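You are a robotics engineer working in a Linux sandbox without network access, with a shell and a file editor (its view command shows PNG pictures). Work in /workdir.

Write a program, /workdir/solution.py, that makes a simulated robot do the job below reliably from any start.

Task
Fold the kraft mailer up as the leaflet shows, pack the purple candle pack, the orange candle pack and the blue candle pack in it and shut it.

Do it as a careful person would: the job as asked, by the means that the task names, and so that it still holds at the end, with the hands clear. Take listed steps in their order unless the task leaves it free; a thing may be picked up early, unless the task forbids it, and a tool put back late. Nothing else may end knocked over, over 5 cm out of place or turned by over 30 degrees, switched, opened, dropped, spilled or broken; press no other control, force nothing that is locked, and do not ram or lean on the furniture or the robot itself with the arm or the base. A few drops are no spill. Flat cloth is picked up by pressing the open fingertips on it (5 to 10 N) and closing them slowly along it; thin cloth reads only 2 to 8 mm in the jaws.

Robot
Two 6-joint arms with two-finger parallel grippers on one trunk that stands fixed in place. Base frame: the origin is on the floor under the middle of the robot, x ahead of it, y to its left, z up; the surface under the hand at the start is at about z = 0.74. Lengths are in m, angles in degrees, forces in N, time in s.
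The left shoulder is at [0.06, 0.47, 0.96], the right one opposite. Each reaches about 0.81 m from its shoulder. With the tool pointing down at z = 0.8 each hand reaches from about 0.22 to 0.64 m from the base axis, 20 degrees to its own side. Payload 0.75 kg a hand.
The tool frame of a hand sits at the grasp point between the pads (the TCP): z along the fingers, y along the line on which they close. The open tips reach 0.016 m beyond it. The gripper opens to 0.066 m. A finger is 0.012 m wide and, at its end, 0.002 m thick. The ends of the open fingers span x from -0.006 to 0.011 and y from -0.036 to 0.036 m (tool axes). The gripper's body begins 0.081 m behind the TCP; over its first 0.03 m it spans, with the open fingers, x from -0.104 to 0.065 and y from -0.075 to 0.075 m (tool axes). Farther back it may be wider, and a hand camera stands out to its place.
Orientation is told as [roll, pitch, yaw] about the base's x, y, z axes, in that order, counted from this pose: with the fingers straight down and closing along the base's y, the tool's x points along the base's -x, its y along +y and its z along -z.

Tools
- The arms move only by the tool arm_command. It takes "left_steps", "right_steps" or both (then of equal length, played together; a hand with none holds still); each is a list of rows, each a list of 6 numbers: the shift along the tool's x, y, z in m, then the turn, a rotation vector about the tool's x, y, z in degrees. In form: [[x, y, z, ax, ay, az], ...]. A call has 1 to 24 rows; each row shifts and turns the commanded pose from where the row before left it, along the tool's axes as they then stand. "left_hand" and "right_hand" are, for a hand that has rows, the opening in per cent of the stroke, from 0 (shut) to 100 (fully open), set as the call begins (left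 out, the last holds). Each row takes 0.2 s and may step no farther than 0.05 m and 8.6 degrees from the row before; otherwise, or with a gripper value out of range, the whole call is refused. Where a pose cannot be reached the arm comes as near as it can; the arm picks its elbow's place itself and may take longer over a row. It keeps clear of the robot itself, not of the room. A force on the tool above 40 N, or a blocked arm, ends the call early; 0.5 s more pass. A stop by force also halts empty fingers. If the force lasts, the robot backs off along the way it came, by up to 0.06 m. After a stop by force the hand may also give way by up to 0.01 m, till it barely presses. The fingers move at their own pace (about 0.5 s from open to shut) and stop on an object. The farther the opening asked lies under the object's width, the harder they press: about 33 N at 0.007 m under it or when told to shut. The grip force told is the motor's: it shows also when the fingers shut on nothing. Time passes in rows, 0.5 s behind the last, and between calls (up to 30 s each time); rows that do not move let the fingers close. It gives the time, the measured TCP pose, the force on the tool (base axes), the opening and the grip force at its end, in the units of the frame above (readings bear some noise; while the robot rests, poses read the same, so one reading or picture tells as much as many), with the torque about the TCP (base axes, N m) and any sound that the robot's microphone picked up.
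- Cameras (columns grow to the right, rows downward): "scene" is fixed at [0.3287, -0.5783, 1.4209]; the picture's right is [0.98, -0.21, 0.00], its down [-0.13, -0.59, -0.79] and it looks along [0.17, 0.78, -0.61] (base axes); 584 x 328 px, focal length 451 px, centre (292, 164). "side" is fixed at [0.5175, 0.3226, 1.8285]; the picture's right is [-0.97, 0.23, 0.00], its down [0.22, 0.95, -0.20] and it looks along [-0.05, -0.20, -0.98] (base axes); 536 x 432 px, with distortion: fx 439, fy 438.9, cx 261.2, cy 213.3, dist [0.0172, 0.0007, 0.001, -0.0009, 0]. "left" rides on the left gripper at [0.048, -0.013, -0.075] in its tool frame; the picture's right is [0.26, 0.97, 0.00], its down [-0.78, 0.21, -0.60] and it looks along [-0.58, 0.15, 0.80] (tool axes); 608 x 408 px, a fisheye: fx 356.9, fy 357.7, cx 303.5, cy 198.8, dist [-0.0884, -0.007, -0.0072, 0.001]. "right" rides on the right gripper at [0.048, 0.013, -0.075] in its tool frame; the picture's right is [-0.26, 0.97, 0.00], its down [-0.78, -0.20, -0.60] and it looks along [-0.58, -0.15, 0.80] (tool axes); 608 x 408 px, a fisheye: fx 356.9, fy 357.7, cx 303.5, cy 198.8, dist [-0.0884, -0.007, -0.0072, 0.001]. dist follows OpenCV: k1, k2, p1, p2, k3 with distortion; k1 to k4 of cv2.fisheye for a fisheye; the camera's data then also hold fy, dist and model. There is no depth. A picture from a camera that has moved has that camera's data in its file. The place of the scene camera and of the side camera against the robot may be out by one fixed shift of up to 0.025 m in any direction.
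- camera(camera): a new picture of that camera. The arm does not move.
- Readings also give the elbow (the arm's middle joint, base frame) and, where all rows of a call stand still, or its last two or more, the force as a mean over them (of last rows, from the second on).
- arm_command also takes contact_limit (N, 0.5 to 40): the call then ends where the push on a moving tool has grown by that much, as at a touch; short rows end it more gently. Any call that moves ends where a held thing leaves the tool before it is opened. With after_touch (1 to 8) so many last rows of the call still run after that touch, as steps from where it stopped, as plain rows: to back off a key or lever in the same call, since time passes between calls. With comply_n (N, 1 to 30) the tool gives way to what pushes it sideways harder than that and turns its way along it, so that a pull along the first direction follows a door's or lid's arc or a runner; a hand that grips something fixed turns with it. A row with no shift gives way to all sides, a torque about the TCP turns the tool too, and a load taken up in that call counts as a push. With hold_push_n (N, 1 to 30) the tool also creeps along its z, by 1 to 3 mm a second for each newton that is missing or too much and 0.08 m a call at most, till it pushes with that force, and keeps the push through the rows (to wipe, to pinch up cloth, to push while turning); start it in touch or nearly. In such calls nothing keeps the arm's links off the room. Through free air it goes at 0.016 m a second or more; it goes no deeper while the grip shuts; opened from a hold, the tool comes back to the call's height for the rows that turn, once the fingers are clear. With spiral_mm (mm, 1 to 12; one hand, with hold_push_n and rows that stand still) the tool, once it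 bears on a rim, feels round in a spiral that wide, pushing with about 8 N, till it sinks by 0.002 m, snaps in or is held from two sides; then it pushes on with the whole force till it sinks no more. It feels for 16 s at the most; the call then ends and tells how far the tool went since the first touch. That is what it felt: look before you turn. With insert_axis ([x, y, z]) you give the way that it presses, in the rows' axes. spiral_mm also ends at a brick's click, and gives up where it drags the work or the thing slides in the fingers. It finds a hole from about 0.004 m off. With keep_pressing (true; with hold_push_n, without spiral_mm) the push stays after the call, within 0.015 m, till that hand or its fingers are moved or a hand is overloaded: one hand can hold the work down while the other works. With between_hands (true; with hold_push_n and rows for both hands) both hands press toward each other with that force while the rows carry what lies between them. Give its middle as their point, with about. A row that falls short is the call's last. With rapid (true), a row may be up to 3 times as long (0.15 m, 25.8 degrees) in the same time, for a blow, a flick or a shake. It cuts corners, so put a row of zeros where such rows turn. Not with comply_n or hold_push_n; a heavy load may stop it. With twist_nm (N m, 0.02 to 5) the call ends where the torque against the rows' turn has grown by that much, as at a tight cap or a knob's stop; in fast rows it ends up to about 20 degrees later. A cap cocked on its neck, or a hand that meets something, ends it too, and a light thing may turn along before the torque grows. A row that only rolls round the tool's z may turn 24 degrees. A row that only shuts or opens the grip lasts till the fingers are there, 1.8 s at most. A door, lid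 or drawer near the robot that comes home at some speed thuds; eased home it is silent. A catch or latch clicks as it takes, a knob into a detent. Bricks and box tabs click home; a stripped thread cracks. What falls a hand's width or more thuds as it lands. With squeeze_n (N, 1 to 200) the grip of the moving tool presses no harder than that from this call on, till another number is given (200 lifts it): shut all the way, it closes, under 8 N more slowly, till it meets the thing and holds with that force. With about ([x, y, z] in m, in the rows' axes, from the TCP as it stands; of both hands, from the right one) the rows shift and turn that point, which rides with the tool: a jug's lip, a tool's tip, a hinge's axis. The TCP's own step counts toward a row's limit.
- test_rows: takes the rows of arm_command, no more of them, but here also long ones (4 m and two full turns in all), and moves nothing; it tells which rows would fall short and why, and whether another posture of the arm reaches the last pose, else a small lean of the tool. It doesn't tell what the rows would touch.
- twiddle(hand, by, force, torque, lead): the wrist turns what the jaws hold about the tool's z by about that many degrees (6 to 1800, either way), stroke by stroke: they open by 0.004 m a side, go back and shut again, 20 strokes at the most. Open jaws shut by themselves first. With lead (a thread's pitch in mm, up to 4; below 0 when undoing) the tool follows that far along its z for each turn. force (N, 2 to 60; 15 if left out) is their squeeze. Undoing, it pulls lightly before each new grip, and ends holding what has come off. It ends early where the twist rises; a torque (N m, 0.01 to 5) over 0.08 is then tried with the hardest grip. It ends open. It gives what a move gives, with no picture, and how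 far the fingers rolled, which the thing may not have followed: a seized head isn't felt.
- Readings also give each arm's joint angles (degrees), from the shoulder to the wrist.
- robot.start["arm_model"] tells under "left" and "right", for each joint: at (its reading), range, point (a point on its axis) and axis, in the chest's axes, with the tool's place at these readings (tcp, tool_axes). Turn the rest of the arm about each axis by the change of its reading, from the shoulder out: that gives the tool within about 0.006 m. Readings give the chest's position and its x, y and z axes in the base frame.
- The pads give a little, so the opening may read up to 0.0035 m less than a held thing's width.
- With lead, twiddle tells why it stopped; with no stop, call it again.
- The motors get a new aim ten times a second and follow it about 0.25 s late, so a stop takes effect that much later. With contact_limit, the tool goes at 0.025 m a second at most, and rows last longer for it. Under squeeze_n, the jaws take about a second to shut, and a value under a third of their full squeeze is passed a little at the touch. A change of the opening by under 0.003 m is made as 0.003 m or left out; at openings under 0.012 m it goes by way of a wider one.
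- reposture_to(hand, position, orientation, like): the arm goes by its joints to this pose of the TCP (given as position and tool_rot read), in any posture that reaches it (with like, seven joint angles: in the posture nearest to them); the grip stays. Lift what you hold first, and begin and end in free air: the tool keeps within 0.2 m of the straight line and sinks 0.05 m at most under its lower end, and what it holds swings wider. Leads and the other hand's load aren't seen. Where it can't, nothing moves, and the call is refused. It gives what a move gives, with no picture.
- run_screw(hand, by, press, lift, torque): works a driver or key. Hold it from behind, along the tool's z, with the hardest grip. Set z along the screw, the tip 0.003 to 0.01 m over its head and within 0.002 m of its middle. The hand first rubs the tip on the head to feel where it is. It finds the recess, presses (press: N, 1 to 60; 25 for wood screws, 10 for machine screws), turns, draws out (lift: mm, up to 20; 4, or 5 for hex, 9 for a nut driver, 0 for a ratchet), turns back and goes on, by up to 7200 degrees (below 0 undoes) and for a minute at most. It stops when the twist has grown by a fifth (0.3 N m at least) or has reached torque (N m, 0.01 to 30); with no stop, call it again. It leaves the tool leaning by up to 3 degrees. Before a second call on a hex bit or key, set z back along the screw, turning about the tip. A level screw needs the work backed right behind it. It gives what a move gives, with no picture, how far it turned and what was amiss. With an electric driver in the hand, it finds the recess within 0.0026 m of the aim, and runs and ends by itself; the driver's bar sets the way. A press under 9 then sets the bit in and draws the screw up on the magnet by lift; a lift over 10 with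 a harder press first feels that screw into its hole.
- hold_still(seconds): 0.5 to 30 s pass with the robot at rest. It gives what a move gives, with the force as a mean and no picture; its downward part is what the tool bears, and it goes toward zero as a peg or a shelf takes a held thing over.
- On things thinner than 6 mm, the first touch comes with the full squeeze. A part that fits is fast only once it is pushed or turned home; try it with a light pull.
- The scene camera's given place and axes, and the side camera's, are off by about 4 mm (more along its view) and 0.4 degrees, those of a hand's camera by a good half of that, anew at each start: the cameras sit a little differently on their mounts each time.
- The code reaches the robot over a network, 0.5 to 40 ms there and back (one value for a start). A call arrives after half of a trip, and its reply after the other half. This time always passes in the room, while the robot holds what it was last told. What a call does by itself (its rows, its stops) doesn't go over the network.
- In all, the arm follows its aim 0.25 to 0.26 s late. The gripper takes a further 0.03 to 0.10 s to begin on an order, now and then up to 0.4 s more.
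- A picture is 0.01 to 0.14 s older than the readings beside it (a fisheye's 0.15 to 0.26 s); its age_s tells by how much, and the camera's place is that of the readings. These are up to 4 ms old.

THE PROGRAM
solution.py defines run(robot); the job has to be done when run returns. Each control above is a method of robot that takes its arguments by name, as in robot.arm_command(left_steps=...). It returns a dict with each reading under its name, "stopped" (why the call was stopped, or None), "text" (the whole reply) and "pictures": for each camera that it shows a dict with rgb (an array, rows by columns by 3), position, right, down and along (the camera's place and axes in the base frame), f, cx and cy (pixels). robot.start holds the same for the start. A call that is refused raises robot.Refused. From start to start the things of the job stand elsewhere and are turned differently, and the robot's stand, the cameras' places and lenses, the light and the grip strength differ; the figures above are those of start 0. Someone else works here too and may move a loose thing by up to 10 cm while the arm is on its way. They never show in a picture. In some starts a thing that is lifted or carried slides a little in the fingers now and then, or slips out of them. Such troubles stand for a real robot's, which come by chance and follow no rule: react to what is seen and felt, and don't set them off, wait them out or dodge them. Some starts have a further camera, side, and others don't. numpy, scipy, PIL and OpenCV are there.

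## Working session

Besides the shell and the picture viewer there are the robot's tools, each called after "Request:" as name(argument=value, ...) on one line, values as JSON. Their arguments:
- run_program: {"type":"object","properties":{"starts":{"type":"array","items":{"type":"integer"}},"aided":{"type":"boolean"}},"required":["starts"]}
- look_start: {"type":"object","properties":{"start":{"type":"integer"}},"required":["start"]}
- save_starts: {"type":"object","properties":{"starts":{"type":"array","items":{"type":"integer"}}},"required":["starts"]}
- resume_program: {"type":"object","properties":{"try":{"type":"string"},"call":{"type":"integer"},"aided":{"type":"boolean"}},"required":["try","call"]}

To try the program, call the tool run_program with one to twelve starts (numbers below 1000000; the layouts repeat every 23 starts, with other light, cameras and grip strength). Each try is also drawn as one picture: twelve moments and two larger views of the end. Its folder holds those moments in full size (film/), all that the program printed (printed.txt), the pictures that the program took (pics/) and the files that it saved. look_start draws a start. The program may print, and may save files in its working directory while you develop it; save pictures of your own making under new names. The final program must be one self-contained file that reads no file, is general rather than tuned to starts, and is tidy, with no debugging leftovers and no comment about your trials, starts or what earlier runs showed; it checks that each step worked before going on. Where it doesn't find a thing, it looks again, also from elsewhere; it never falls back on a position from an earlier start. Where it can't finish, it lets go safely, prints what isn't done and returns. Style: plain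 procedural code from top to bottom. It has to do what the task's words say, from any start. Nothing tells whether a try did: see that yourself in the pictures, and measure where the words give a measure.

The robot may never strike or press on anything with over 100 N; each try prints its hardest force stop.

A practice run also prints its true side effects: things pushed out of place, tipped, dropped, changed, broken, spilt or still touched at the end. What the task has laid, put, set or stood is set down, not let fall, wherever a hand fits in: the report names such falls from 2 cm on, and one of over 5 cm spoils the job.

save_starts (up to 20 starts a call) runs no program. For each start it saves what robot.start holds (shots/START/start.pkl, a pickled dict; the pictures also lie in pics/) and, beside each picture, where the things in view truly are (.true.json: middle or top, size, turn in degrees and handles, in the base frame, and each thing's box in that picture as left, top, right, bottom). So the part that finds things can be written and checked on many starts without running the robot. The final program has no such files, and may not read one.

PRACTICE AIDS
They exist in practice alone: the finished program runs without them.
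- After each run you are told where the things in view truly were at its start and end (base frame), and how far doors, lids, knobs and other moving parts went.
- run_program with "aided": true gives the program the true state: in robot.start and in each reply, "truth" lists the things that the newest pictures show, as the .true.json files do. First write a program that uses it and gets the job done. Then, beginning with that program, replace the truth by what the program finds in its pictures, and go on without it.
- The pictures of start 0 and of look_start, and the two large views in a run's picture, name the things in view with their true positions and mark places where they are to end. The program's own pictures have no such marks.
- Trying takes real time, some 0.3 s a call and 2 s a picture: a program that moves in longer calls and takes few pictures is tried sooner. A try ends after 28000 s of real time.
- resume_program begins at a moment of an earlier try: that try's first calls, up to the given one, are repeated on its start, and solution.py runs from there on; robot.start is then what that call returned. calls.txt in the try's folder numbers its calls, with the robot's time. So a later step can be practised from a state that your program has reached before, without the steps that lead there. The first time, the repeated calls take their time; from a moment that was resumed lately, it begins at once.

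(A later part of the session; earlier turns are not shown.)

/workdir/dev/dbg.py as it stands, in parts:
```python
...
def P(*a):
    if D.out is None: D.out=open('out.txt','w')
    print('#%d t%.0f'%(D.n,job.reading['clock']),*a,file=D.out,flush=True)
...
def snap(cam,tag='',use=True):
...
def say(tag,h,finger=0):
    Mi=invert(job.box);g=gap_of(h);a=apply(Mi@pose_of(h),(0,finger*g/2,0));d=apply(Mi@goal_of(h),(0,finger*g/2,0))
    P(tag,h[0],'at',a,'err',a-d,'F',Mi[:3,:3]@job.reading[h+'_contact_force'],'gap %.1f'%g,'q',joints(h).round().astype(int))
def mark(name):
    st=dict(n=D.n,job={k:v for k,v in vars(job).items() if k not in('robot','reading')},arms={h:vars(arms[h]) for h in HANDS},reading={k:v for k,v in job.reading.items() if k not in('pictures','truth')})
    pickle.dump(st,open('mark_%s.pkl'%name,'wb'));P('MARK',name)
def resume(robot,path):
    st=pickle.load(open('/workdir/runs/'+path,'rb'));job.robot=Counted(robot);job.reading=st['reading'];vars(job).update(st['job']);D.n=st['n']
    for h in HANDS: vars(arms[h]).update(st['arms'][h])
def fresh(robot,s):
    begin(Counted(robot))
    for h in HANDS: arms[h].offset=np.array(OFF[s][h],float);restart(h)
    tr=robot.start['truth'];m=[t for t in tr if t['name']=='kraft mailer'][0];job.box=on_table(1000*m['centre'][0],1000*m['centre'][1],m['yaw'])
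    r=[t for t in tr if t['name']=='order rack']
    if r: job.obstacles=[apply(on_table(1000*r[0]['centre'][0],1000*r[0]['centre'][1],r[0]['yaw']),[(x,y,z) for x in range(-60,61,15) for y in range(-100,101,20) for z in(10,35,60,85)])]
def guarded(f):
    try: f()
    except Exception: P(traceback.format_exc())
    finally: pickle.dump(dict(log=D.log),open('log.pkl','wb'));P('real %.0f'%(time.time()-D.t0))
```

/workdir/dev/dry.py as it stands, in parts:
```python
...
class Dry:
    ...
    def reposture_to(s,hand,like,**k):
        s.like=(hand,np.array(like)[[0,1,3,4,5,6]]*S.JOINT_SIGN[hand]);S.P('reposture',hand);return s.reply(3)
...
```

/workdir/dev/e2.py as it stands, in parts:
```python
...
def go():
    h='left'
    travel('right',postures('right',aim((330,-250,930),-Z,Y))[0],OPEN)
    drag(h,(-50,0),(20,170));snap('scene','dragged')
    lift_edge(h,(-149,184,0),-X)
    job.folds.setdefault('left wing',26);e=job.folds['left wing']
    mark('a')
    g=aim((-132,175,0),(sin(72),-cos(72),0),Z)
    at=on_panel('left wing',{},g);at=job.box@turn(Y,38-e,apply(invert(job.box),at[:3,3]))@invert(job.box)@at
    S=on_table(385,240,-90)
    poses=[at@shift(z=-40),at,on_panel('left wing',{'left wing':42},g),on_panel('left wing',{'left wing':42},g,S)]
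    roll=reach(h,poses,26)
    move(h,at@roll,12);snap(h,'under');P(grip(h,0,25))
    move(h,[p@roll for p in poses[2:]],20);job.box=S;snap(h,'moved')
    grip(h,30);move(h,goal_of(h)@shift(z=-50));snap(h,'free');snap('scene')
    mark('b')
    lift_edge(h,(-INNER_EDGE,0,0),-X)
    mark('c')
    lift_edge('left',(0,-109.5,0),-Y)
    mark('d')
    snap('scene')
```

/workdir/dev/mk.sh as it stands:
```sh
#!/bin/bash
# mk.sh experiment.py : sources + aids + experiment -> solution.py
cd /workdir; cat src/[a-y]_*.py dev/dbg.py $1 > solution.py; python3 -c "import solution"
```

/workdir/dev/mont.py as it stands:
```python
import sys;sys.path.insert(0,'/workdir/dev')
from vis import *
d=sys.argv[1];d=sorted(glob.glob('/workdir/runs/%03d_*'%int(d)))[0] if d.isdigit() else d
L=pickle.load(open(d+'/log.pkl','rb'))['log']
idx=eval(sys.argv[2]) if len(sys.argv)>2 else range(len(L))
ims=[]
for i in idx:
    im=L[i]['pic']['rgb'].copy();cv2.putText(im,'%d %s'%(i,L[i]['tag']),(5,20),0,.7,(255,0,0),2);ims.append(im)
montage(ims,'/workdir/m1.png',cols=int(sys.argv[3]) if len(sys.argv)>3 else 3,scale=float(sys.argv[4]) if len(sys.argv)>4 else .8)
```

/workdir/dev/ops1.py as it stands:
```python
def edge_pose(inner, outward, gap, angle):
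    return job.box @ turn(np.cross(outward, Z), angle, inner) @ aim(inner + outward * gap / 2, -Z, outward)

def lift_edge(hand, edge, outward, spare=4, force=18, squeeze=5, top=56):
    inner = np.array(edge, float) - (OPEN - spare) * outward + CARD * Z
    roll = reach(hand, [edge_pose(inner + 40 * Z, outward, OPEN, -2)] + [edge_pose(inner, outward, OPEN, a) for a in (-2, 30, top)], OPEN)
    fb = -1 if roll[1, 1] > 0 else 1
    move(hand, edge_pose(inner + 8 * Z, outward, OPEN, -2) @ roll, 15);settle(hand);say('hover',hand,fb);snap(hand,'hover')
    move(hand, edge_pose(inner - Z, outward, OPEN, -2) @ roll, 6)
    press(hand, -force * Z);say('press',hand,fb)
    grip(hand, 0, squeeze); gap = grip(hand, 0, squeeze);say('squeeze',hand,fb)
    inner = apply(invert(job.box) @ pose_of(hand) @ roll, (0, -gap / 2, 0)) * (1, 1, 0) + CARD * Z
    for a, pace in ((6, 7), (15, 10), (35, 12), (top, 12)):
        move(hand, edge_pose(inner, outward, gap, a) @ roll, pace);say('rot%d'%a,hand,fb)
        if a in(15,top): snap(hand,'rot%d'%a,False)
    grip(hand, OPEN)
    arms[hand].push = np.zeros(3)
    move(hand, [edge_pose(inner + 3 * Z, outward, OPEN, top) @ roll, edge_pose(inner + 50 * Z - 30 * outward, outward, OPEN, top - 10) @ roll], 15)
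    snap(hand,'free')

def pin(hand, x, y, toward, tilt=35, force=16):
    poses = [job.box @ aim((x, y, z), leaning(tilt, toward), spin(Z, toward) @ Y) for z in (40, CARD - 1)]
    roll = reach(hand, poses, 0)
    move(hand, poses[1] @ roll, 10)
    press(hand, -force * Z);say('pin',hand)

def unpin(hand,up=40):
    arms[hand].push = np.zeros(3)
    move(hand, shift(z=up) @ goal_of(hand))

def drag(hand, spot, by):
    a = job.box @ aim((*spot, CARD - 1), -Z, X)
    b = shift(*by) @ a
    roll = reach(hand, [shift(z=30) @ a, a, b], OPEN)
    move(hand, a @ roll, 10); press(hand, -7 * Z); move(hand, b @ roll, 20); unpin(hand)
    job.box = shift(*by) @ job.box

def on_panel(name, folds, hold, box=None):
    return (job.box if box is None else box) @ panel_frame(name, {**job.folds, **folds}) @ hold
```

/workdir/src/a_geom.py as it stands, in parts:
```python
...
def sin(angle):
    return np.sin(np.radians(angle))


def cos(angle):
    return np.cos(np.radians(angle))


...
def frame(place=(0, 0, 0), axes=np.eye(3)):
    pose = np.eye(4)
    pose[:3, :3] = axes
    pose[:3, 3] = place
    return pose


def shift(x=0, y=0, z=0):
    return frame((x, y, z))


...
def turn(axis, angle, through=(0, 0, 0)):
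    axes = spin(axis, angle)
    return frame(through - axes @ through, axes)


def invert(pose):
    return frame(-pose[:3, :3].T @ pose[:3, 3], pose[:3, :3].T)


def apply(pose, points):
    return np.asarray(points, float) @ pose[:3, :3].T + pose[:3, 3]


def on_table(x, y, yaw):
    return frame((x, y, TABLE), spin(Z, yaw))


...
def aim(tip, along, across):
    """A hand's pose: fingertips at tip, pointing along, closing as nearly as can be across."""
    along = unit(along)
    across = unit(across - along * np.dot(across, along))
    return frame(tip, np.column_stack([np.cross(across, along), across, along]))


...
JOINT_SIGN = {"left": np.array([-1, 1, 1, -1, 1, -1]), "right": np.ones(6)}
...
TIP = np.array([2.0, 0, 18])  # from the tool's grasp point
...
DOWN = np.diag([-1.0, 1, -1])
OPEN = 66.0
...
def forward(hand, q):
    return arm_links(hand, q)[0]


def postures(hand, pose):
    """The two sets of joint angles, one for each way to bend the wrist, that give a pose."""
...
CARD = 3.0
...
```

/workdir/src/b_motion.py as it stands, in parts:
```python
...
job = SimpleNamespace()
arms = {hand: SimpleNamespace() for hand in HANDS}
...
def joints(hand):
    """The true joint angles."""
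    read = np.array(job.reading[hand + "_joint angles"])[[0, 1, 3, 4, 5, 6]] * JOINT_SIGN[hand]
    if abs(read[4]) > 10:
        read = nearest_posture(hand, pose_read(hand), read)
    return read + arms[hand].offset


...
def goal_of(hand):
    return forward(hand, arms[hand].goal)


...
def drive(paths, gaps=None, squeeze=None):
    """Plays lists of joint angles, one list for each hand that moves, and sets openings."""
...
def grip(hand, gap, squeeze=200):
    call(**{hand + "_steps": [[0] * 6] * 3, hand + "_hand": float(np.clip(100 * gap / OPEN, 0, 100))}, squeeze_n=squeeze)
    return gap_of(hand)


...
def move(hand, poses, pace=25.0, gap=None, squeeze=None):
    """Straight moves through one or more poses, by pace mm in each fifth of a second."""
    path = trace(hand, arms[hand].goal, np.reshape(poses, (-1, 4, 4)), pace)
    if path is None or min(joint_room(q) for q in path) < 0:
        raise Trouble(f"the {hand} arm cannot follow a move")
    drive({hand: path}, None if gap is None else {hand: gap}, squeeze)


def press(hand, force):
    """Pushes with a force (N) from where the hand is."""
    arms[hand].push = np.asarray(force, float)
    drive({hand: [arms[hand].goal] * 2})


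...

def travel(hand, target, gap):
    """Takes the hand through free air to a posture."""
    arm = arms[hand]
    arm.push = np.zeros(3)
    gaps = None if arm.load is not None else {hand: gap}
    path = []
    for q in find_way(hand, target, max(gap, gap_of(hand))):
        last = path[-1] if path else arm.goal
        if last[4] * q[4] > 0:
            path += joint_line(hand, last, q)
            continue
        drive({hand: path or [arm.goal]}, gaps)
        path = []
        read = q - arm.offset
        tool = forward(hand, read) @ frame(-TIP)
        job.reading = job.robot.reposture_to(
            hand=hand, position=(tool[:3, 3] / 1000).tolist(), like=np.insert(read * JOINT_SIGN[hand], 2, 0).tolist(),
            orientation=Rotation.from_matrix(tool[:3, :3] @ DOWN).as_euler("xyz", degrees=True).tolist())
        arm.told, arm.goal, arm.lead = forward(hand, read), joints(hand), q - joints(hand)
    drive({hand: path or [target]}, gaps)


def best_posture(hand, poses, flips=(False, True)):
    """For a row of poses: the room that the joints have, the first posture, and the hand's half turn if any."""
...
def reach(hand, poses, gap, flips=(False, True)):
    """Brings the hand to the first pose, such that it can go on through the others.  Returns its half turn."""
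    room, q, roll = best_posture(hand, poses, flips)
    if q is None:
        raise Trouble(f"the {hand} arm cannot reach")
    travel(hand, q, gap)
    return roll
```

```bash
cd /workdir && cat $(ls -d runs/* | tail -1)/out.txt | cut -c1-170
```

```text
#7 t10 [0] dragged scene ([0.362, 0.038, 0.742], -51.0, 0) {}
#7 t10 Traceback (most recent call last):
  File "solution.py", line 598, in guarded
    try: f()
         ~^^
  File "solution.py", line 648, in go
    lift_edge(h,(-149,184,0),-X)
    ~~~~~~~~~^^^^^^^^^^^^^^^^^^^
  File "solution.py", line 607, in lift_edge
    roll = reach(hand, [edge_pose(inner + 40 * Z, outward, OPEN, -2)] + [edge_pose(inner, outward, OPEN, a) for a in (-2, 30, top)], OPEN)
  File "solution.py", line 548, in reach
    raise Trouble(f"the {hand} arm cannot reach")
<run_path>.Trouble: the left arm cannot reach

#7 t10 real 8
```

```bash
cd /workdir && cat > dev/e3.py <<'EOF'

def run(robot):
    fresh(robot,3);guarded(go)
def go():
    h='left'
    travel('right',postures('right',aim((330,-250,930),-Z,Y))[0],OPEN)
    for f,gap,by in((7,OPEN,(0,40)),(14,OPEN,(0,40)),(7,0,(0,40)),(14,0,(0,40))):
        a = job.box @ aim((-50,0, CARD - 1), -Z, X);b = shift(*by) @ a
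        roll = reach(h, [shift(z=30) @ a, a, b], gap)
        move(h, a @ roll, 10);say('down',h); press(h, -f * Z);say('press',h);snap(h,'press',False); move(h, b @ roll, 10);say('end',h);snap(h,'end'); unpin(h)
EOF
dev/mk.sh "dev/ops1.py dev/e3.py"
```

```text
(no output)
```

Request:
run_program(starts=[3], aided=true)

```text
start 3: the program ran to its end; ended at 28 s after 29 calls; force stops 0; side effects: none; picture: runs/023_start3/film.png
truly, at the start (base frame, m): kraft mailer middle [0.362, 0.038, 0.741], turned -51.0 degrees; candle pack middle [0.321, -0.263, 0.787], turned -179.0 degrees; kraft mailer inside top [0.365, 0.041, 0.743], turned -51.0 degrees; candle pack middle [0.322, -0.327, 0.787], turned -179.0 degrees; candle pack middle [0.324, -0.391, 0.787], turned -179.0 degrees; kraft mailer front wall middle [0.295, -0.016, 0.741], turned to 0.0 degrees (shut 90.0, open 0.0); order rack middle [0.322, -0.327, 0.756], turned -179.0 degrees; kraft mailer left front ear middle [0.218, 0.08, 0.741], turned to -0.0 degrees (shut 90.0, open 0.0); kraft mailer right front ear middle [0.374, -0.112, 0.741], turned to -0.0 degrees (shut 90.0, open 0.0); kraft mailer left outer wall middle [0.277, 0.144, 0.741], turned to -0.0 degrees (shut 90.0, open 0.0); red t-shirt middle [0.67, -0.457, 0.767], its own corners (two of the hem, then the upper outer ends) [[0.644, -0.534, 0.745], [0.567, -0.38, 0.745], [0.695, -0.393, 0.745], [0.683, -0.478, 0.745]], the middle of its top edge [0.697, -0.39, 0.746], 19% lying open; kraft mailer right outer wall middle [0.448, -0.067, 0.741], turned to -0.0 degrees (shut 90.0, open 0.0); kraft mailer back wall middle [0.43, 0.093, 0.741], turned to -0.0 degrees (shut 90.0, open 0.0); kraft mailer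 left wall top middle [0.254, 0.171, 0.741], turned to -0.0 degrees (shut 90.0, open 0.0); plastic tray middle [0.65, -0.47, 0.758], turned -90.0 degrees; kraft mailer left back ear middle [0.35, 0.188, 0.741], turned to 0.0 degrees (shut 90.0, open 0.0)
truly, at the end (base frame, m): kraft mailer middle [0.357, 0.075, 0.742], turned -54.0 degrees; candle pack middle [0.321, -0.263, 0.787], turned -179.0 degrees; kraft mailer inside top [0.36, 0.077, 0.743], turned -54.0 degrees; candle pack middle [0.322, -0.327, 0.787], turned -179.0 degrees; candle pack middle [0.324, -0.391, 0.787], turned -179.0 degrees; kraft mailer left outer wall middle [0.278, 0.185, 0.742], turned to 0.0 degrees (shut 90.0, open 0.0); kraft mailer left back ear middle [0.354, 0.225, 0.742], turned to 0.0 degrees (shut 90.0, open 0.0); kraft mailer back wall middle [0.427, 0.125, 0.742], turned to -0.0 degrees (shut 90.0, open 0.0); kraft mailer left wall top middle [0.257, 0.214, 0.742], turned to 0.0 degrees (shut 90.0, open 0.0); kraft mailer left front ear middle [0.216, 0.126, 0.742], turned to 0.0 degrees (shut 90.0, open 0.0); kraft mailer front wall middle [0.287, 0.024, 0.742], turned to 0.0 degrees (shut 90.0, open 0.0); kraft mailer left inner wall middle [0.236, 0.243, 0.742], turned to 0.0 degrees (shut 90.0, open 0.0); kraft mailer left lid wing middle [0.429, 0.269, 0.742], turned to 0.0 degrees (shut 90.0, open 0.0); kraft mailer lid middle [0.496, 0.175, 0.742], turned to 0.0 degrees (shut 90.0, open 0.0); kraft mailer right back ear middle [0.498, 0.024, 0.742], turned to 0.0 degrees (shut 90.0, open 0.0); kraft mailer right outer wall middle [0.436, -0.036, 0.742], turned to 0.0 degrees (shut 90.0, open 0.0)
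truly, parts that move: kraft mailer front wall turns from 90 (shut) to 0 (open) degrees: 0 at the start, 0 to 0 on the way, 0 at the end; kraft mailer left front ear turns from 90 (shut) to 0 (open) degrees: -0 at the start, -0 to -0 on the way, 0 at the end; kraft mailer right front ear turns from 90 (shut) to 0 (open) degrees: -0 at the start, -0 to -0 on the way, -0 at the end; kraft mailer left outer wall turns from 90 (shut) to 0 (open) degrees: -0 at the start, -0 to -0 on the way, 0 at the end; kraft mailer right outer wall turns from 90 (shut) to 0 (open) degrees: -0 at the start, -0 to -0 on the way, 0 at the end; kraft mailer back wall turns from 90 (shut) to 0 (open) degrees: -0 at the start, -0 to -0 on the way, -0 at the end; kraft mailer left wall top turns from 90 (shut) to 0 (open) degrees: -0 at the start, -0 to -0 on the way, 0 at the end; kraft mailer left back ear turns from 90 (shut) to 0 (open) degrees: 0 at the start, 0 to 0 on the way, 0 at the end
```

```bash
cd /workdir && cat $(ls -d runs/* | tail -1)/out.txt | cut -c1-170; python3 dev/mont.py 23 "[0,1,2,3,6,7]" 3 .6
```

```text
#3 t6 down l at [-42.7  -2.6  14.6] err [ 7.3 -2.6 12.6] F [ 2.2 -1.   2.6] gap 66.0 q [-55  40  87   0  52 -94]
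#4 t7 press l at [-48.1  -2.6   5.7] err [ 1.9 -2.6  3.7] F [ 1.8 -0.7  2.6] gap 66.0 q [-55  41  87   0  51 -94]
#5 t7 [0] press left ([0.362, 0.038, 0.741], -51.0, 0) {}
#6 t8 end l at [-79.1  21.8   4.9] err [ 2.  -3.3  2.9] F [ 9.7 -1.7 -4.6] gap 66.0 q [-53  36  97  -1  47 -91]
#7 t8 [1] end left ([0.362, 0.038, 0.741], -51.0, 0) {}
#10 t12 down l at [-43.3  -2.2  14.9] err [ 6.7 -2.2 12.9] F [ 1.4 -0.1  3. ] gap 66.0 q [-55  40  87   0  52 -95]
#11 t13 press l at [-50.5  -1.8   1.9] err [-0.5 -1.8 -0.1] F [5.3 0.8 9.5] gap 65.7 q [-55  41  87   0  51 -94]
#12 t13 [2] press left ([0.362, 0.038, 0.741], -51.0, 0) {}
#13 t15 end l at [-80.9  19.1   1.6] err [ 0.2 -6.1 -0.4] F [ 9.6 -2.  -1.8] gap 66.0 q [-53  37  97  -1  47 -91]
#14 t15 [3] end left ([0.36, 0.059, 0.741], -53.0, 0) {}
#17 t19 down l at [-43.1  -2.8  13.4] err [ 6.9 -2.8 11.4] F [0.7 0.2 2.5] gap 0.0 q [-54  37  92  -1  49 -90]
#18 t20 press l at [-48.5  -3.    5.5] err [ 1.5 -3.   3.5] F [-0.2 -0.4  2.7] gap 0.0 q [-54  38  93  -1  48 -90]
#19 t20 [4] press left ([0.36, 0.059, 0.742], -53.0, 0) {}
#20 t21 end l at [-80.1  21.    5.2] err [ 1.8 -3.1  3.2] F [ 9.8 -0.6 -4.5] gap 0.0 q [-51  34 101  -1  45 -87]
#21 t21 [5] end left ([0.36, 0.059, 0.742], -53.0, 0) {}
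#24 t25 down l at [-45.4  -0.6  12.7] err [ 4.6 -0.6 10.7] F [-3.1  1.3  2.4] gap 0.0 q [-54  37  93  -1  49 -90]
#25 t26 press l at [-51.9  -0.4   1.7] err [-1.9 -0.4 -0.3] F [-3.7  0.2  7.4] gap 0.0 q [-54  38  93  -1  49 -91]
#26 t26 [6] press left ([0.36, 0.059, 0.741], -53.0, 0) {}
#27 t27 end l at [-82.5  18.4   1.6] err [-0.6 -5.7 -0.4] F [ 8.8 -1.3 -1.3] gap 0.0 q [-51  34 102  -1  44 -87]
#28 t27 [7] end left ([0.357, 0.074, 0.742], -54.0, 0) {}
#29 t28 real 37
```

View /workdir/m1.png

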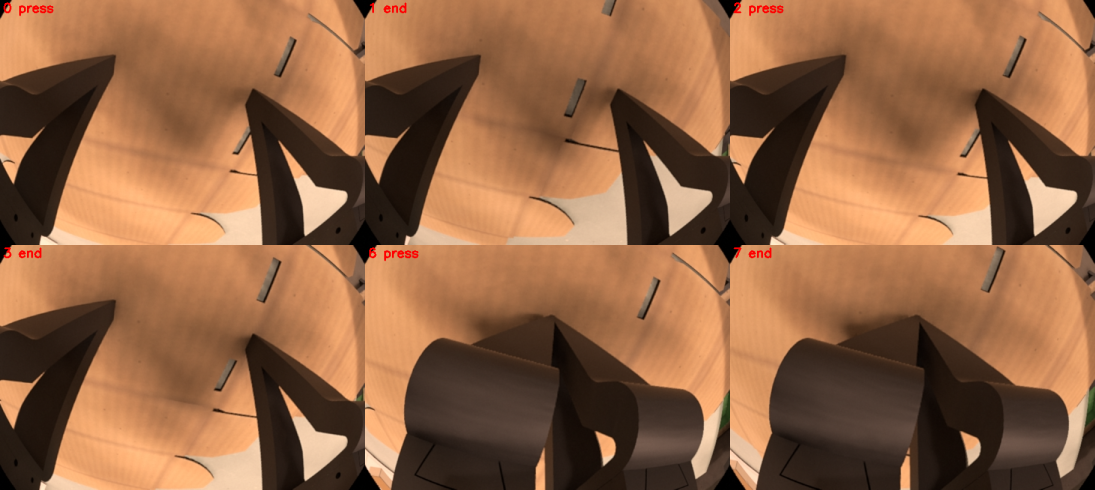

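```bash
cd /workdir && python3 - <<'EOF'
s=open('src/b_motion.py').read()
old=s[s.index("        drive({hand: path or [arm.goal]}, gaps)\n"):s.index("    drive({hand: path or [target]}, gaps)")]
s=s.replace(old,"""        drive({hand: path or [arm.goal]}, gaps)
        path = []
        reposture(hand, q)
""")
s=s.replace('''def travel(hand, target, gap):''','''def reposture(hand, q):
    """Goes to a posture by the joints.  After it the pose that the robot was told is known exactly."""
    arm = arms[hand]
    read = q - arm.offset
    tool = forward(hand, read) @ frame(-TIP)
    job.reading = job.robot.reposture_to(
        hand=hand, position=(tool[:3, 3] / 1000).tolist(), like=np.insert(read * JOINT_SIGN[hand], 2, 0).tolist(),
        orientation=Rotation.from_matrix(tool[:3, :3] @ DOWN).as_euler("xyz", degrees=True).tolist())
    arm.told, arm.goal, arm.lead = forward(hand, read), joints(hand), q - joints(hand)


def travel(hand, target, gap):''')
open('src/b_motion.py','w').write(s)
s=open('dev/dbg.py').read()
s+='''
def parkboth():
    for h,y in(('left',400),('right',-300)): reposture(h,postures(h,aim((340,y,960),-Z,Y))[0])
'''
open('dev/dbg.py','w').write(s)
s=open('dev/e2.py').read()
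s=s.replace("    travel('right',postures('right',aim((330,-250,930),-Z,Y))[0],OPEN)\n","    parkboth()\n")
open('dev/e2.py','w').write(s)
s=open('dev/ops1.py').read()
s=s.replace("press(hand, -7 * Z);","press(hand, -10 * Z);say('drag',hand);")
open('dev/ops1.py','w').write(s)
EOF
dev/mk.sh "dev/ops1.py dev/e2.py" && python3 dev/dry.py | tail -3
```

```text
#69 t83 [17]  scene [] {}
#69 t83 real 5
```

Request:
run_program(starts=[3], aided=true)

```text
start 3: the program ran to its end; ended at 12 s after 8 calls; force stops 0; side effects: none; picture: runs/024_start3/film.png
truly, at the start (base frame, m): kraft mailer middle [0.362, 0.038, 0.741], turned -51.0 degrees; candle pack middle [0.321, -0.263, 0.787], turned -179.0 degrees; kraft mailer inside top [0.365, 0.041, 0.743], turned -51.0 degrees; candle pack middle [0.322, -0.327, 0.787], turned -179.0 degrees; candle pack middle [0.324, -0.391, 0.787], turned -179.0 degrees; kraft mailer front wall middle [0.295, -0.016, 0.741], turned to 0.0 degrees (shut 90.0, open 0.0); order rack middle [0.322, -0.327, 0.756], turned -179.0 degrees; kraft mailer left front ear middle [0.218, 0.08, 0.741], turned to -0.0 degrees (shut 90.0, open 0.0); kraft mailer right front ear middle [0.374, -0.112, 0.741], turned to -0.0 degrees (shut 90.0, open 0.0); kraft mailer left outer wall middle [0.277, 0.144, 0.741], turned to -0.0 degrees (shut 90.0, open 0.0); red t-shirt middle [0.67, -0.457, 0.767], its own corners (two of the hem, then the upper outer ends) [[0.644, -0.534, 0.745], [0.567, -0.38, 0.745], [0.695, -0.393, 0.745], [0.683, -0.478, 0.745]], the middle of its top edge [0.697, -0.39, 0.746], 19% lying open; kraft mailer right outer wall middle [0.448, -0.067, 0.741], turned to -0.0 degrees (shut 90.0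, open 0.0); kraft mailer back wall middle [0.43, 0.093, 0.741], turned to -0.0 degrees (shut 90.0, open 0.0); kraft mailer left wall top middle [0.254, 0.171, 0.741], turned to -0.0 degrees (shut 90.0, open 0.0); plastic tray middle [0.65, -0.47, 0.758], turned -90.0 degrees; kraft mailer left back ear middle [0.35, 0.188, 0.741], turned to 0.0 degrees (shut 90.0, open 0.0)
truly, at the end (base frame, m): kraft mailer middle [0.372, 0.152, 0.742], turned -60.0 degrees; candle pack middle [0.321, -0.263, 0.787], turned -179.0 degrees; kraft mailer inside top [0.375, 0.154, 0.743], turned -60.0 degrees; candle pack middle [0.322, -0.327, 0.787], turned -179.0 degrees; candle pack middle [0.324, -0.391, 0.787], turned -179.0 degrees; kraft mailer left outer wall middle [0.304, 0.27, 0.742], turned to 0.0 degrees (shut 90.0, open 0.0); kraft mailer left back ear middle [0.383, 0.302, 0.742], turned to 0.0 degrees (shut 90.0, open 0.0); kraft mailer left wall top middle [0.286, 0.301, 0.742], turned to -0.0 degrees (shut 90.0, open 0.0); kraft mailer left inner wall middle [0.268, 0.331, 0.742], turned to 0.0 degrees (shut 90.0, open 0.0); kraft mailer back wall middle [0.447, 0.195, 0.742], turned to -0.0 degrees (shut 90.0, open 0.0); kraft mailer left front ear middle [0.236, 0.217, 0.742], turned to 0.0 degrees (shut 90.0, open 0.0); kraft mailer left lid wing middle [0.462, 0.338, 0.742], turned to 0.0 degrees (shut 90.0, open 0.0); kraft mailer front wall middle [0.297, 0.109, 0.742], turned to 0.0 degrees (shut 90.0, open 0.0); kraft mailer lid middle [0.52, 0.238, 0.742], turned to -0.0 degrees (shut 90.0, open 0.0); order rack middle [0.322, -0.327, 0.756], turned -179.0 degrees; kraft mailer right back ear middle [0.507, 0.087, 0.742], turned to 0.2 degrees (shut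 90.0, open 0.0)
truly, parts that move: kraft mailer front wall turns from 90 (shut) to 0 (open) degrees: 0 at the start, 0 to 0 on the way, 0 at the end; kraft mailer left front ear turns from 90 (shut) to 0 (open) degrees: -0 at the start, -0 to -0 on the way, 0 at the end; kraft mailer right front ear turns from 90 (shut) to 0 (open) degrees: -0 at the start, -0 to -0 on the way, -0 at the end; kraft mailer left outer wall turns from 90 (shut) to 0 (open) degrees: -0 at the start, -0 to -0 on the way, 0 at the end; kraft mailer right outer wall turns from 90 (shut) to 0 (open) degrees: -0 at the start, -0 to -0 on the way, 0 at the end; kraft mailer back wall turns from 90 (shut) to 0 (open) degrees: -0 at the start, -0 to -0 on the way, -0 at the end; kraft mailer left wall top turns from 90 (shut) to 0 (open) degrees: -0 at the start, -0 to -0 on the way, -0 at the end; kraft mailer left back ear turns from 90 (shut) to 0 (open) degrees: 0 at the start, 0 to 0 on the way, 0 at the end
```

```bash
cd /workdir && cat $(ls -d runs/* | tail -1)/out.txt | cut -c1-170
```

```text
#5 t9 drag l at [-51.2  -2.3   2. ] err [-1.2 -2.3 -0. ] F [ 0.6 -0.6 15. ] gap 65.7 q [-55  41  88   0  51 -95]
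#8 t12 [0] dragged scene ([0.372, 0.152, 0.742], -60.0, 0) {}
#8 t12 Traceback (most recent call last):
  File "solution.py", line 604, in guarded
    try: f()
         ~^^
  File "solution.py", line 657, in go
    lift_edge(h,(-149,184,0),-X)
    ~~~~~~~~~^^^^^^^^^^^^^^^^^^^
  File "solution.py", line 616, in lift_edge
    roll = reach(hand, [edge_pose(inner + 40 * Z, outward, OPEN, -2)] + [edge_pose(inner, outward, OPEN, a) for a in (-2, 30, top)], OPEN)
  File "solution.py", line 554, in reach
    raise Trouble(f"the {hand} arm cannot reach")
<run_path>.Trouble: the left arm cannot reach

#8 t12 real 16
```

```bash
cd /workdir && python3 - <<'EOF'
s=open('dev/e2.py').read()
s=s.replace("    drag(h,(-50,0),(20,170));snap('scene','dragged')\n","""    for i in range(3):
        d=np.array([375,265])-job.box[:2,3]
        if np.linalg.norm(d)>20: drag(h,(-70,0),d*1.2);snap('scene','dragged')
""")
open('dev/e2.py','w').write(s)
EOF
dev/mk.sh "dev/ops1.py dev/e2.py" && python3 dev/dry.py | tail -3
```

```text
#75 t88 [18]  scene [] {}
#75 t88 real 6
```

Request:
run_program(starts=[3], aided=true)

```text
start 3: the program ran to its end; ended at 61 s after 41 calls; force stops 0; side effects: mailer left dust is still touched; picture: runs/025_start3/film.png
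truly, at the start (base frame, m): kraft mailer middle [0.362, 0.038, 0.741], turned -51.0 degrees; candle pack middle [0.321, -0.263, 0.787], turned -179.0 degrees; kraft mailer inside top [0.365, 0.041, 0.743], turned -51.0 degrees; candle pack middle [0.322, -0.327, 0.787], turned -179.0 degrees; candle pack middle [0.324, -0.391, 0.787], turned -179.0 degrees; kraft mailer front wall middle [0.295, -0.016, 0.741], turned to 0.0 degrees (shut 90.0, open 0.0); order rack middle [0.322, -0.327, 0.756], turned -179.0 degrees; kraft mailer left front ear middle [0.218, 0.08, 0.741], turned to -0.0 degrees (shut 90.0, open 0.0); kraft mailer right front ear middle [0.374, -0.112, 0.741], turned to -0.0 degrees (shut 90.0, open 0.0); kraft mailer left outer wall middle [0.277, 0.144, 0.741], turned to -0.0 degrees (shut 90.0, open 0.0); red t-shirt middle [0.67, -0.457, 0.767], its own corners (two of the hem, then the upper outer ends) [[0.644, -0.534, 0.745], [0.567, -0.38, 0.745], [0.695, -0.393, 0.745], [0.683, -0.478, 0.745]], the middle of its top edge [0.697, -0.39, 0.746], 19% lying open; kraft mailer right outer wall middle [0.448, -0.067, 0.741], turned to -0.0 degrees (shut 90.0, open 0.0); kraft mailer back wall middle [0.43, 0.093, 0.741], turned to -0.0 degrees (shut 90.0, open 0.0); kraft mailer left wall top middle [0.254, 0.171, 0.741], turned to -0.0 degrees (shut 90.0, open 0.0); plastic tray middle [0.65, -0.47, 0.758], turned -90.0 degrees; kraft mailer left back ear middle [0.35, 0.188, 0.741], turned to 0.0 degrees (shut 90.0, open 0.0)
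truly, at the end (base frame, m): kraft mailer middle [0.387, 0.243, 0.742], turned -90.0 degrees; candle pack middle [0.321, -0.263, 0.787], turned -179.0 degrees; kraft mailer inside top [0.391, 0.243, 0.743], turned -90.0 degrees; candle pack middle [0.322, -0.327, 0.787], turned -179.0 degrees; candle pack middle [0.324, -0.391, 0.787], turned -179.0 degrees; kraft mailer left lid wing middle [0.558, 0.357, 0.753], turned to 28.1 degrees (shut 90.0, open 0.0); kraft mailer left back ear middle [0.471, 0.367, 0.742], turned to 0.3 degrees (shut 90.0, open 0.0); kraft mailer lid middle [0.558, 0.243, 0.742], turned to -0.1 degrees (shut 90.0, open 0.0); kraft mailer tuck flap middle [0.64, 0.244, 0.742], turned to 0.1 degrees (shut 90.0, open 0.0); kraft mailer back wall middle [0.473, 0.243, 0.742], turned to -0.0 degrees (shut 90.0, open 0.0); kraft mailer left outer wall middle [0.386, 0.379, 0.742], turned to 0.2 degrees (shut 90.0, open 0.0); kraft mailer left wall top middle [0.386, 0.414, 0.742], turned to 0.4 degrees (shut 90.0, open 0.0); kraft mailer left inner wall middle [0.386, 0.45, 0.742], turned to 0.3 degrees (shut 90.0, open 0.0); order rack middle [0.322, -0.327, 0.756], turned -179.0 degrees; kraft mailer right lid wing middle [0.559, 0.127, 0.742], turned to 0.2 degrees (shut 90.0, open 0.0); kraft mailer left front ear middle [0.301, 0.366, 0.742], turned to 0.4 degrees (shut 90.0, open 0.0)
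truly, parts that move: kraft mailer front wall turns from 90 (shut) to 0 (open) degrees: 0 at the start, 0 to 0 on the way, 0 at the end; kraft mailer left front ear turns from 90 (shut) to 0 (open) degrees: -0 at the start, -0 to 0.4 on the way, 0.4 at the end; kraft mailer right front ear turns from 90 (shut) to 0 (open) degrees: -0 at the start, -0 to -0 on the way, 0 at the end; kraft mailer left outer wall turns from 90 (shut) to 0 (open) degrees: -0 at the start, -0 to 0.3 on the way, 0.2 at the end; kraft mailer right outer wall turns from 90 (shut) to 0 (open) degrees: -0 at the start, -0 to -0 on the way, 0 at the end; kraft mailer back wall turns from 90 (shut) to 0 (open) degrees: -0 at the start, -0.5 to -0 on the way, -0 at the end; kraft mailer left wall top turns from 90 (shut) to 0 (open) degrees: -0 at the start, -0 to 0.4 on the way, 0.4 at the end; kraft mailer left back ear turns from 90 (shut) to 0 (open) degrees: 0 at the start, 0 to 0.3 on the way, 0.3 at the end
```

```bash
cd /workdir && cat $(ls -d runs/* | tail -1)/out.txt | cut -c1-170
```

```text
#5 t9 drag l at [-71.3  -0.7   1.8] err [-1.3 -0.7 -0.2] F [ 2.5 -0.2 14.1] gap 65.7 q [-56  38  94   0  48 -95]
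#8 t13 [0] dragged scene ([0.353, 0.194, 0.742], -67.0, 0) {}
#11 t17 drag l at [-72.3  -2.9   1.6] err [-2.3 -2.9 -0.4] F [-1.   1.6 10.9] gap 65.7 q [-38  24 123   0  33 -62]
#14 t20 [1] dragged scene ([0.368, 0.249, 0.742], -72.0, 0) {}
#19 t26 hover l at [-87.7 182.2  10.1] err [-0.7 -1.8 -0.9] F [-4.7 -7.8  1.8] gap 66.0 q [ -5  36  96  -3  48 -22]
#20 t26 [2] hover left ([0.368, 0.249, 0.742], -72.0, 0) {}
#22 t28 press l at [-87.  184.1   0.9] err [-0.   0.1 -1.1] F [-0.9 -0.2 16.7] gap 66.0 q [ -5  37  96  -3  46 -21]
#24 t35 squeeze l at [-88.1 183.8   0.9] err [ 4.7 -0.2 -0.9] F [ 1.  -0.8 16.1] gap 54.5 q [ -6  37  96  -3  46 -21]
#25 t36 rot6 l at [-88.4 183.9   1. ] err [-0.3  0.1 -2. ] F [-2.9 -3.2 16.2] gap 54.5 q [ -9  39  92   6  52 -31]
#26 t38 rot15 l at [-88.7 184.3   1.6] err [-0.3  0.5 -1.5] F [-3.7 -3.2 17.6] gap 53.8 q [-13  41  87  14  60 -39]
#27 t38 [3] rot15 left ([0.368, 0.249, 0.742], -72.0, 0) {'Lwi': 17}
#28 t40 rot35 l at [-88.6 184.2   2.3] err [-0.1  0.4 -1. ] F [-4.1 -3.4 19.5] gap 53.5 q [-20  51  73  27  80 -49]
#29 t42 rot56 l at [-88.2 183.7   3.1] err [ 0.2 -0.1 -0.4] F [-4.9 -4.1 20.9] gap 53.1 q [-25  65  54  38 103 -49]
#30 t42 [4] rot56 left ([0.368, 0.249, 0.742], -72.0, 0) {'Lwi': 58}
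#33 t45 [5] free left ([0.376, 0.22, 0.78], -72.0, 7) {'Lwi': 26, 'li': -3}
#33 t45 MARK a
#37 t55 [6] under left ([0.377, 0.221, 0.742], -72.0, 0) {'Lwi': 26}
#38 t57 3.3
#40 t59 [7] moved left ([0.387, 0.242, 0.742], -90.0, 0) {'Lwi': 42}
#41 t61 Traceback (most recent call last):
  File "solution.py", line 604, in guarded
    try: f()
         ~^^
  File "solution.py", line 669, in go
    grip(h,30);move(h,goal_of(h)@shift(z=-50));snap(h,'free');snap('scene')
               ~~~~^^^^^^^^^^^^^^^^^^^^^^^^^^^
  File "solution.py", line 410, in move
    raise Trouble(f"the {hand} arm cannot follow a move")
<run_path>.Trouble: the left arm cannot follow a move

#41 t61 real 83
```

```bash
cd /workdir && python3 dev/mont.py 25 "[2,3,4,5,6,7]" 3 .8
```

```text
(no output)
```

View /workdir/m1.png

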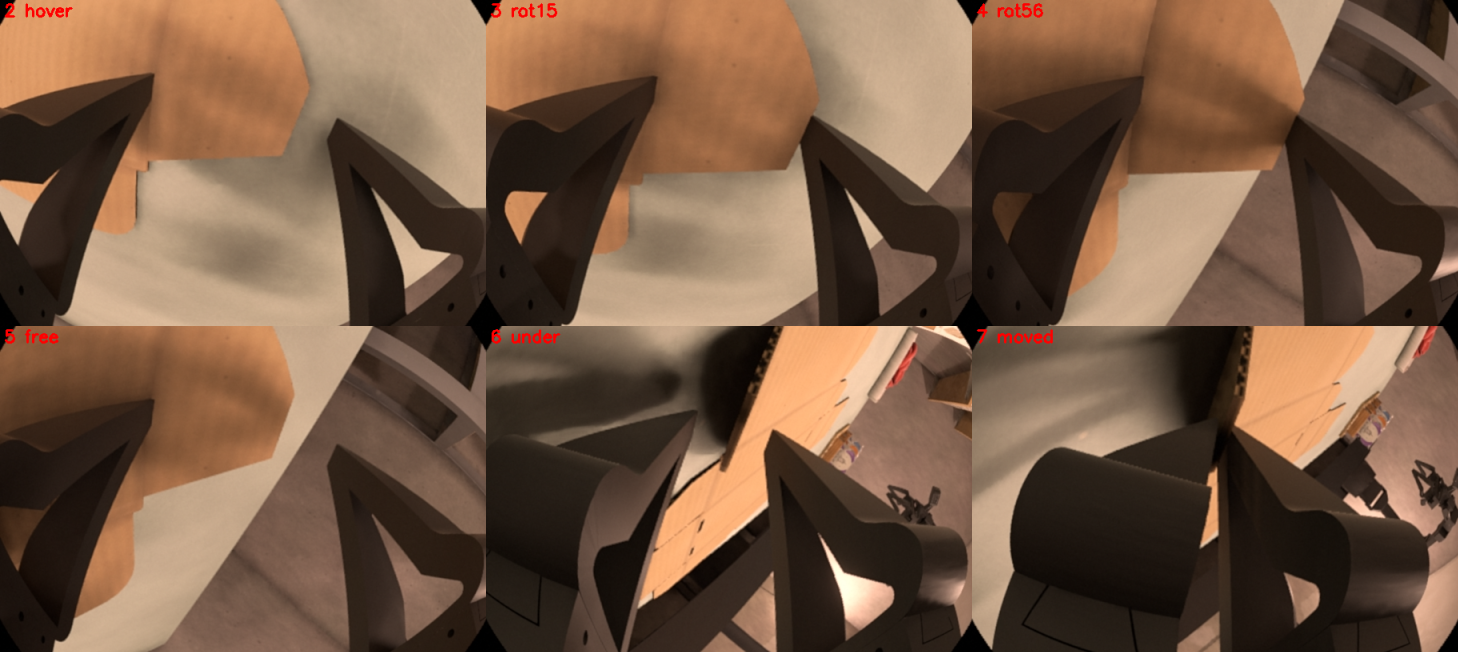

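```bash
cd /workdir && python3 - <<'EOF'
s=open('dev/ops1.py').read()
old=s[s.index("    grip(hand, OPEN)\n"):s.index("    snap(hand,'free')")]
s=s.replace(old,"""    move(hand, [edge_pose(inner, outward, gap, a) @ roll for a in (40, 28)], 20)
    move(hand, [edge_pose(inner, outward, OPEN, a) @ roll for a in (28, 15, 4)], 20, gap=OPEN, squeeze=200)
    arms[hand].push = np.zeros(3)
    move(hand, [edge_pose(inner + z * Z, outward, OPEN, 4) @ roll for z in (4, 15)], 10);snap(hand,'off',False)
    move(hand, edge_pose(inner + 50 * Z, outward, OPEN, 4) @ roll)
""").replace("grip(hand, 0, squeeze); gap = grip(hand, 0, squeeze)","gap = grip(hand, 0, squeeze)")
open('dev/ops1.py','w').write(s)
EOF
cat > dev/e4.py <<'EOF'

def run(robot):
    resume(robot,'025_start3/mark_a.pkl');guarded(go)
def go():
    h='left';job.box=on_table(377,221,-72);job.folds={'left wing':26};e=26
    g=aim((-132,172,0),(sin(76),-cos(76),0),Z)
    at=on_panel('left wing',{},g);at=job.box@turn(Y,38-e,apply(invert(job.box),at[:3,3]))@invert(job.box)@at
    S=on_table(380,240,-88)
    sched=((0,45),(15,50),(30,45),(50,35),(70,20),(100,5),(118,0),(132,0),(144,0))
    sw=[on_panel('left wing',{'back':a,'left wing':b},g,S) for a,b in sched]
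    poses=[at@shift(z=-40),at,on_panel('left wing',{'left wing':45},g)]+sw
    P(best_posture(h,poses)[:2])
    roll=reach(h,poses,26)
    move(h,at@roll,12);P(grip(h,0))
    move(h,[p@roll for p in poses[2:4]],20);job.box=S;snap(h,'moved')
    mark('held')
    sw=[on_panel('left wing',{'back':a,'left wing':b},g) for a,b in sched]
    pin('right',80,-20,0,42)
    move(h,[p@roll for p in sw[1:4]],20);snap('scene','50',False)
    move(h,[p@roll for p in sw[4:7]],20);snap('scene','118',False);say('pin','right')
    arms['right'].push*=0;move('right',[shift(z=8)@goal_of('right'),shift(z=15)@goal_of('right')@shift(z=-120)]);snap('scene','unpinned',False)
    move(h,[p@roll for p in sw[7:]],20);snap('scene','144');snap('side');snap('right');say('end',h)
    mark('swung')
EOF
dev/mk.sh "dev/ops1.py dev/e4.py" && python3 dev/dry.py
```

```text
#33 t45 (np.float64(11.905339888813046), array([  16.8,   45. ,   91.4,  126.8,  -73.9, -144.2]))
#34 t46 reposture left
#38 t52 0.0
#40 t54 [0] moved left [] {}
#40 t54 MARK held
#43 t59 pin r at [ 80. -20.   2.] err [0. 0. 0.] F [-0.6  2.1  0. ] gap 0.0 q [ 57  66  48  40  36 119]
#45 t62 [1] 50 scene [] {}
#47 t65 [2] 118 scene [] {}
#47 t65 pin r at [ 80. -20.   2.] err [0. 0. 0.] F [-0.6  2.1  0. ] gap 0.0 q [ 57  66  48  40  36 119]
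#49 t67 [3] unpinned scene [] {}
#51 t69 [4] 144 scene [] {}
#52 t69 [5]  side [] {}
#53 t69 [6]  right [] {}
#53 t69 end l at [-132.   -41.5   70.9] err [-0.  0.  0.] F [ 7.2 14.4 -4.7] gap 0.0 q [ 26  42 137 103 -82  54]
#53 t69 MARK swung
#53 t69 real 1
```

```bash
cd /workdir && python3 - <<'EOF'
s=open('dev/e4.py').read()
s=s.replace("    resume(robot,'025_start3/mark_a.pkl');guarded(go)","    fresh(robot,3);guarded(go)")
s=s.replace("    h='left';job.box=on_table(377,221,-72);job.folds={'left wing':26};e=26\n","""    h='left';parkboth()
    for i in range(3):
        d=np.array([375,265])-job.box[:2,3]
        if np.linalg.norm(d)>20: drag(h,(-70,0),d*1.2);snap('scene','dragged')
    lift_edge(h,(-149,184,0),-X,squeeze=4)
    job.folds.setdefault('left wing',26);e=job.folds['left wing']
    mark('a')
""")
open('dev/e4.py','w').write(s)
EOF
dev/mk.sh "dev/ops1.py dev/e4.py" && python3 dev/dry.py | tail -4
```

```text
#52 t63 end l at [-132.   -41.5   70.9] err [ 0. -0.  0.] F [-0.3  0.6 -1.1] gap 0.0 q [ 26  42 137 103 -82  54]
#52 t63 MARK swung
#52 t63 real 2
```

Request:
run_program(starts=[3], aided=true)

```text
start 3: the program ran to its end; ended at 77 s after 61 calls; force stops 0; side effects: mailer left dust is still touched; picture: runs/026_start3/film.png
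truly, at the start (base frame, m): kraft mailer middle [0.362, 0.038, 0.741], turned -51.0 degrees; candle pack middle [0.321, -0.263, 0.787], turned -179.0 degrees; kraft mailer inside top [0.365, 0.041, 0.743], turned -51.0 degrees; candle pack middle [0.322, -0.327, 0.787], turned -179.0 degrees; candle pack middle [0.324, -0.391, 0.787], turned -179.0 degrees; kraft mailer front wall middle [0.295, -0.016, 0.741], turned to 0.0 degrees (shut 90.0, open 0.0); order rack middle [0.322, -0.327, 0.756], turned -179.0 degrees; kraft mailer left front ear middle [0.218, 0.08, 0.741], turned to -0.0 degrees (shut 90.0, open 0.0); kraft mailer right front ear middle [0.374, -0.112, 0.741], turned to -0.0 degrees (shut 90.0, open 0.0); kraft mailer left outer wall middle [0.277, 0.144, 0.741], turned to -0.0 degrees (shut 90.0, open 0.0); red t-shirt middle [0.67, -0.457, 0.767], its own corners (two of the hem, then the upper outer ends) [[0.644, -0.534, 0.745], [0.567, -0.38, 0.745], [0.695, -0.393, 0.745], [0.683, -0.478, 0.745]], the middle of its top edge [0.697, -0.39, 0.746], 19% lying open; kraft mailer right outer wall middle [0.448, -0.067, 0.741], turned to -0.0 degrees (shut 90.0, open 0.0); kraft mailer back wall middle [0.43, 0.093, 0.741], turned to -0.0 degrees (shut 90.0, open 0.0); kraft mailer left wall top middle [0.254, 0.171, 0.741], turned to -0.0 degrees (shut 90.0, open 0.0); plastic tray middle [0.65, -0.47, 0.758], turned -90.0 degrees; kraft mailer left back ear middle [0.35, 0.188, 0.741], turned to 0.0 degrees (shut 90.0, open 0.0)
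truly, at the end (base frame, m): kraft mailer middle [0.371, 0.233, 0.742], turned -87.0 degrees; candle pack middle [0.321, -0.263, 0.787], turned -179.0 degrees; kraft mailer inside top [0.375, 0.234, 0.743], turned -87.0 degrees; candle pack middle [0.322, -0.327, 0.787], turned -179.0 degrees; candle pack middle [0.324, -0.391, 0.787], turned -179.0 degrees; kraft mailer left lid wing middle [0.33, 0.347, 0.817], turned to 1.8 degrees (shut 90.0, open 0.0); kraft mailer right lid wing middle [0.343, 0.116, 0.819], turned to -1.3 degrees (shut 90.0, open 0.0); kraft mailer left wall top middle [0.362, 0.405, 0.742], turned to 0.2 degrees (shut 90.0, open 0.0); kraft mailer left outer wall middle [0.364, 0.369, 0.741], turned to 0.0 degrees (shut 90.0, open 0.0); kraft mailer left front ear middle [0.28, 0.353, 0.742], turned to 1.3 degrees (shut 90.0, open 0.0); kraft mailer left back ear middle [0.397, 0.359, 0.764], turned to -0.5 degrees (shut 90.0, open 0.0); kraft mailer left inner wall middle [0.36, 0.44, 0.742], turned to 0.0 degrees (shut 90.0, open 0.0); kraft mailer right back ear middle [0.41, 0.111, 0.764], turned to -0.5 degrees (shut 90.0, open 0.0); kraft mailer right wall top middle [0.38, 0.062, 0.741], turned to 0.0 degrees (shut 90.0, open 0.0); kraft mailer right outer wall middle [0.378, 0.098, 0.742], turned to -0.0 degrees (shut 90.0, open 0.0); kraft mailer right inner wall middle [0.382, 0.027, 0.741], turned to 0.0 degrees (shut 90.0, open 0.0)
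truly, parts that move: kraft mailer front wall turns from 90 (shut) to 0 (open) degrees: 0 at the start, 0 to 0 on the way, 0 at the end; kraft mailer left front ear turns from 90 (shut) to 0 (open) degrees: -0 at the start, -0 to 1.3 on the way, 1.3 at the end; kraft mailer right front ear turns from 90 (shut) to 0 (open) degrees: -0 at the start, -0 to 1.4 on the way, 1.3 at the end; kraft mailer left outer wall turns from 90 (shut) to 0 (open) degrees: -0 at the start, -0 to 1.9 on the way, 0 at the end; kraft mailer right outer wall turns from 90 (shut) to 0 (open) degrees: -0 at the start, -0 to 1.5 on the way, -0 at the end; kraft mailer back wall turns from 90 (shut) to 0 (open) degrees: -0 at the start, -0 to 107 on the way, 107 at the end; kraft mailer left wall top turns from 90 (shut) to 0 (open) degrees: -0 at the start, -0 to 0.2 on the way, 0.2 at the end; kraft mailer left back ear turns from 90 (shut) to 0 (open) degrees: 0 at the start, -0.5 to 0.1 on the way, -0.5 at the end
```

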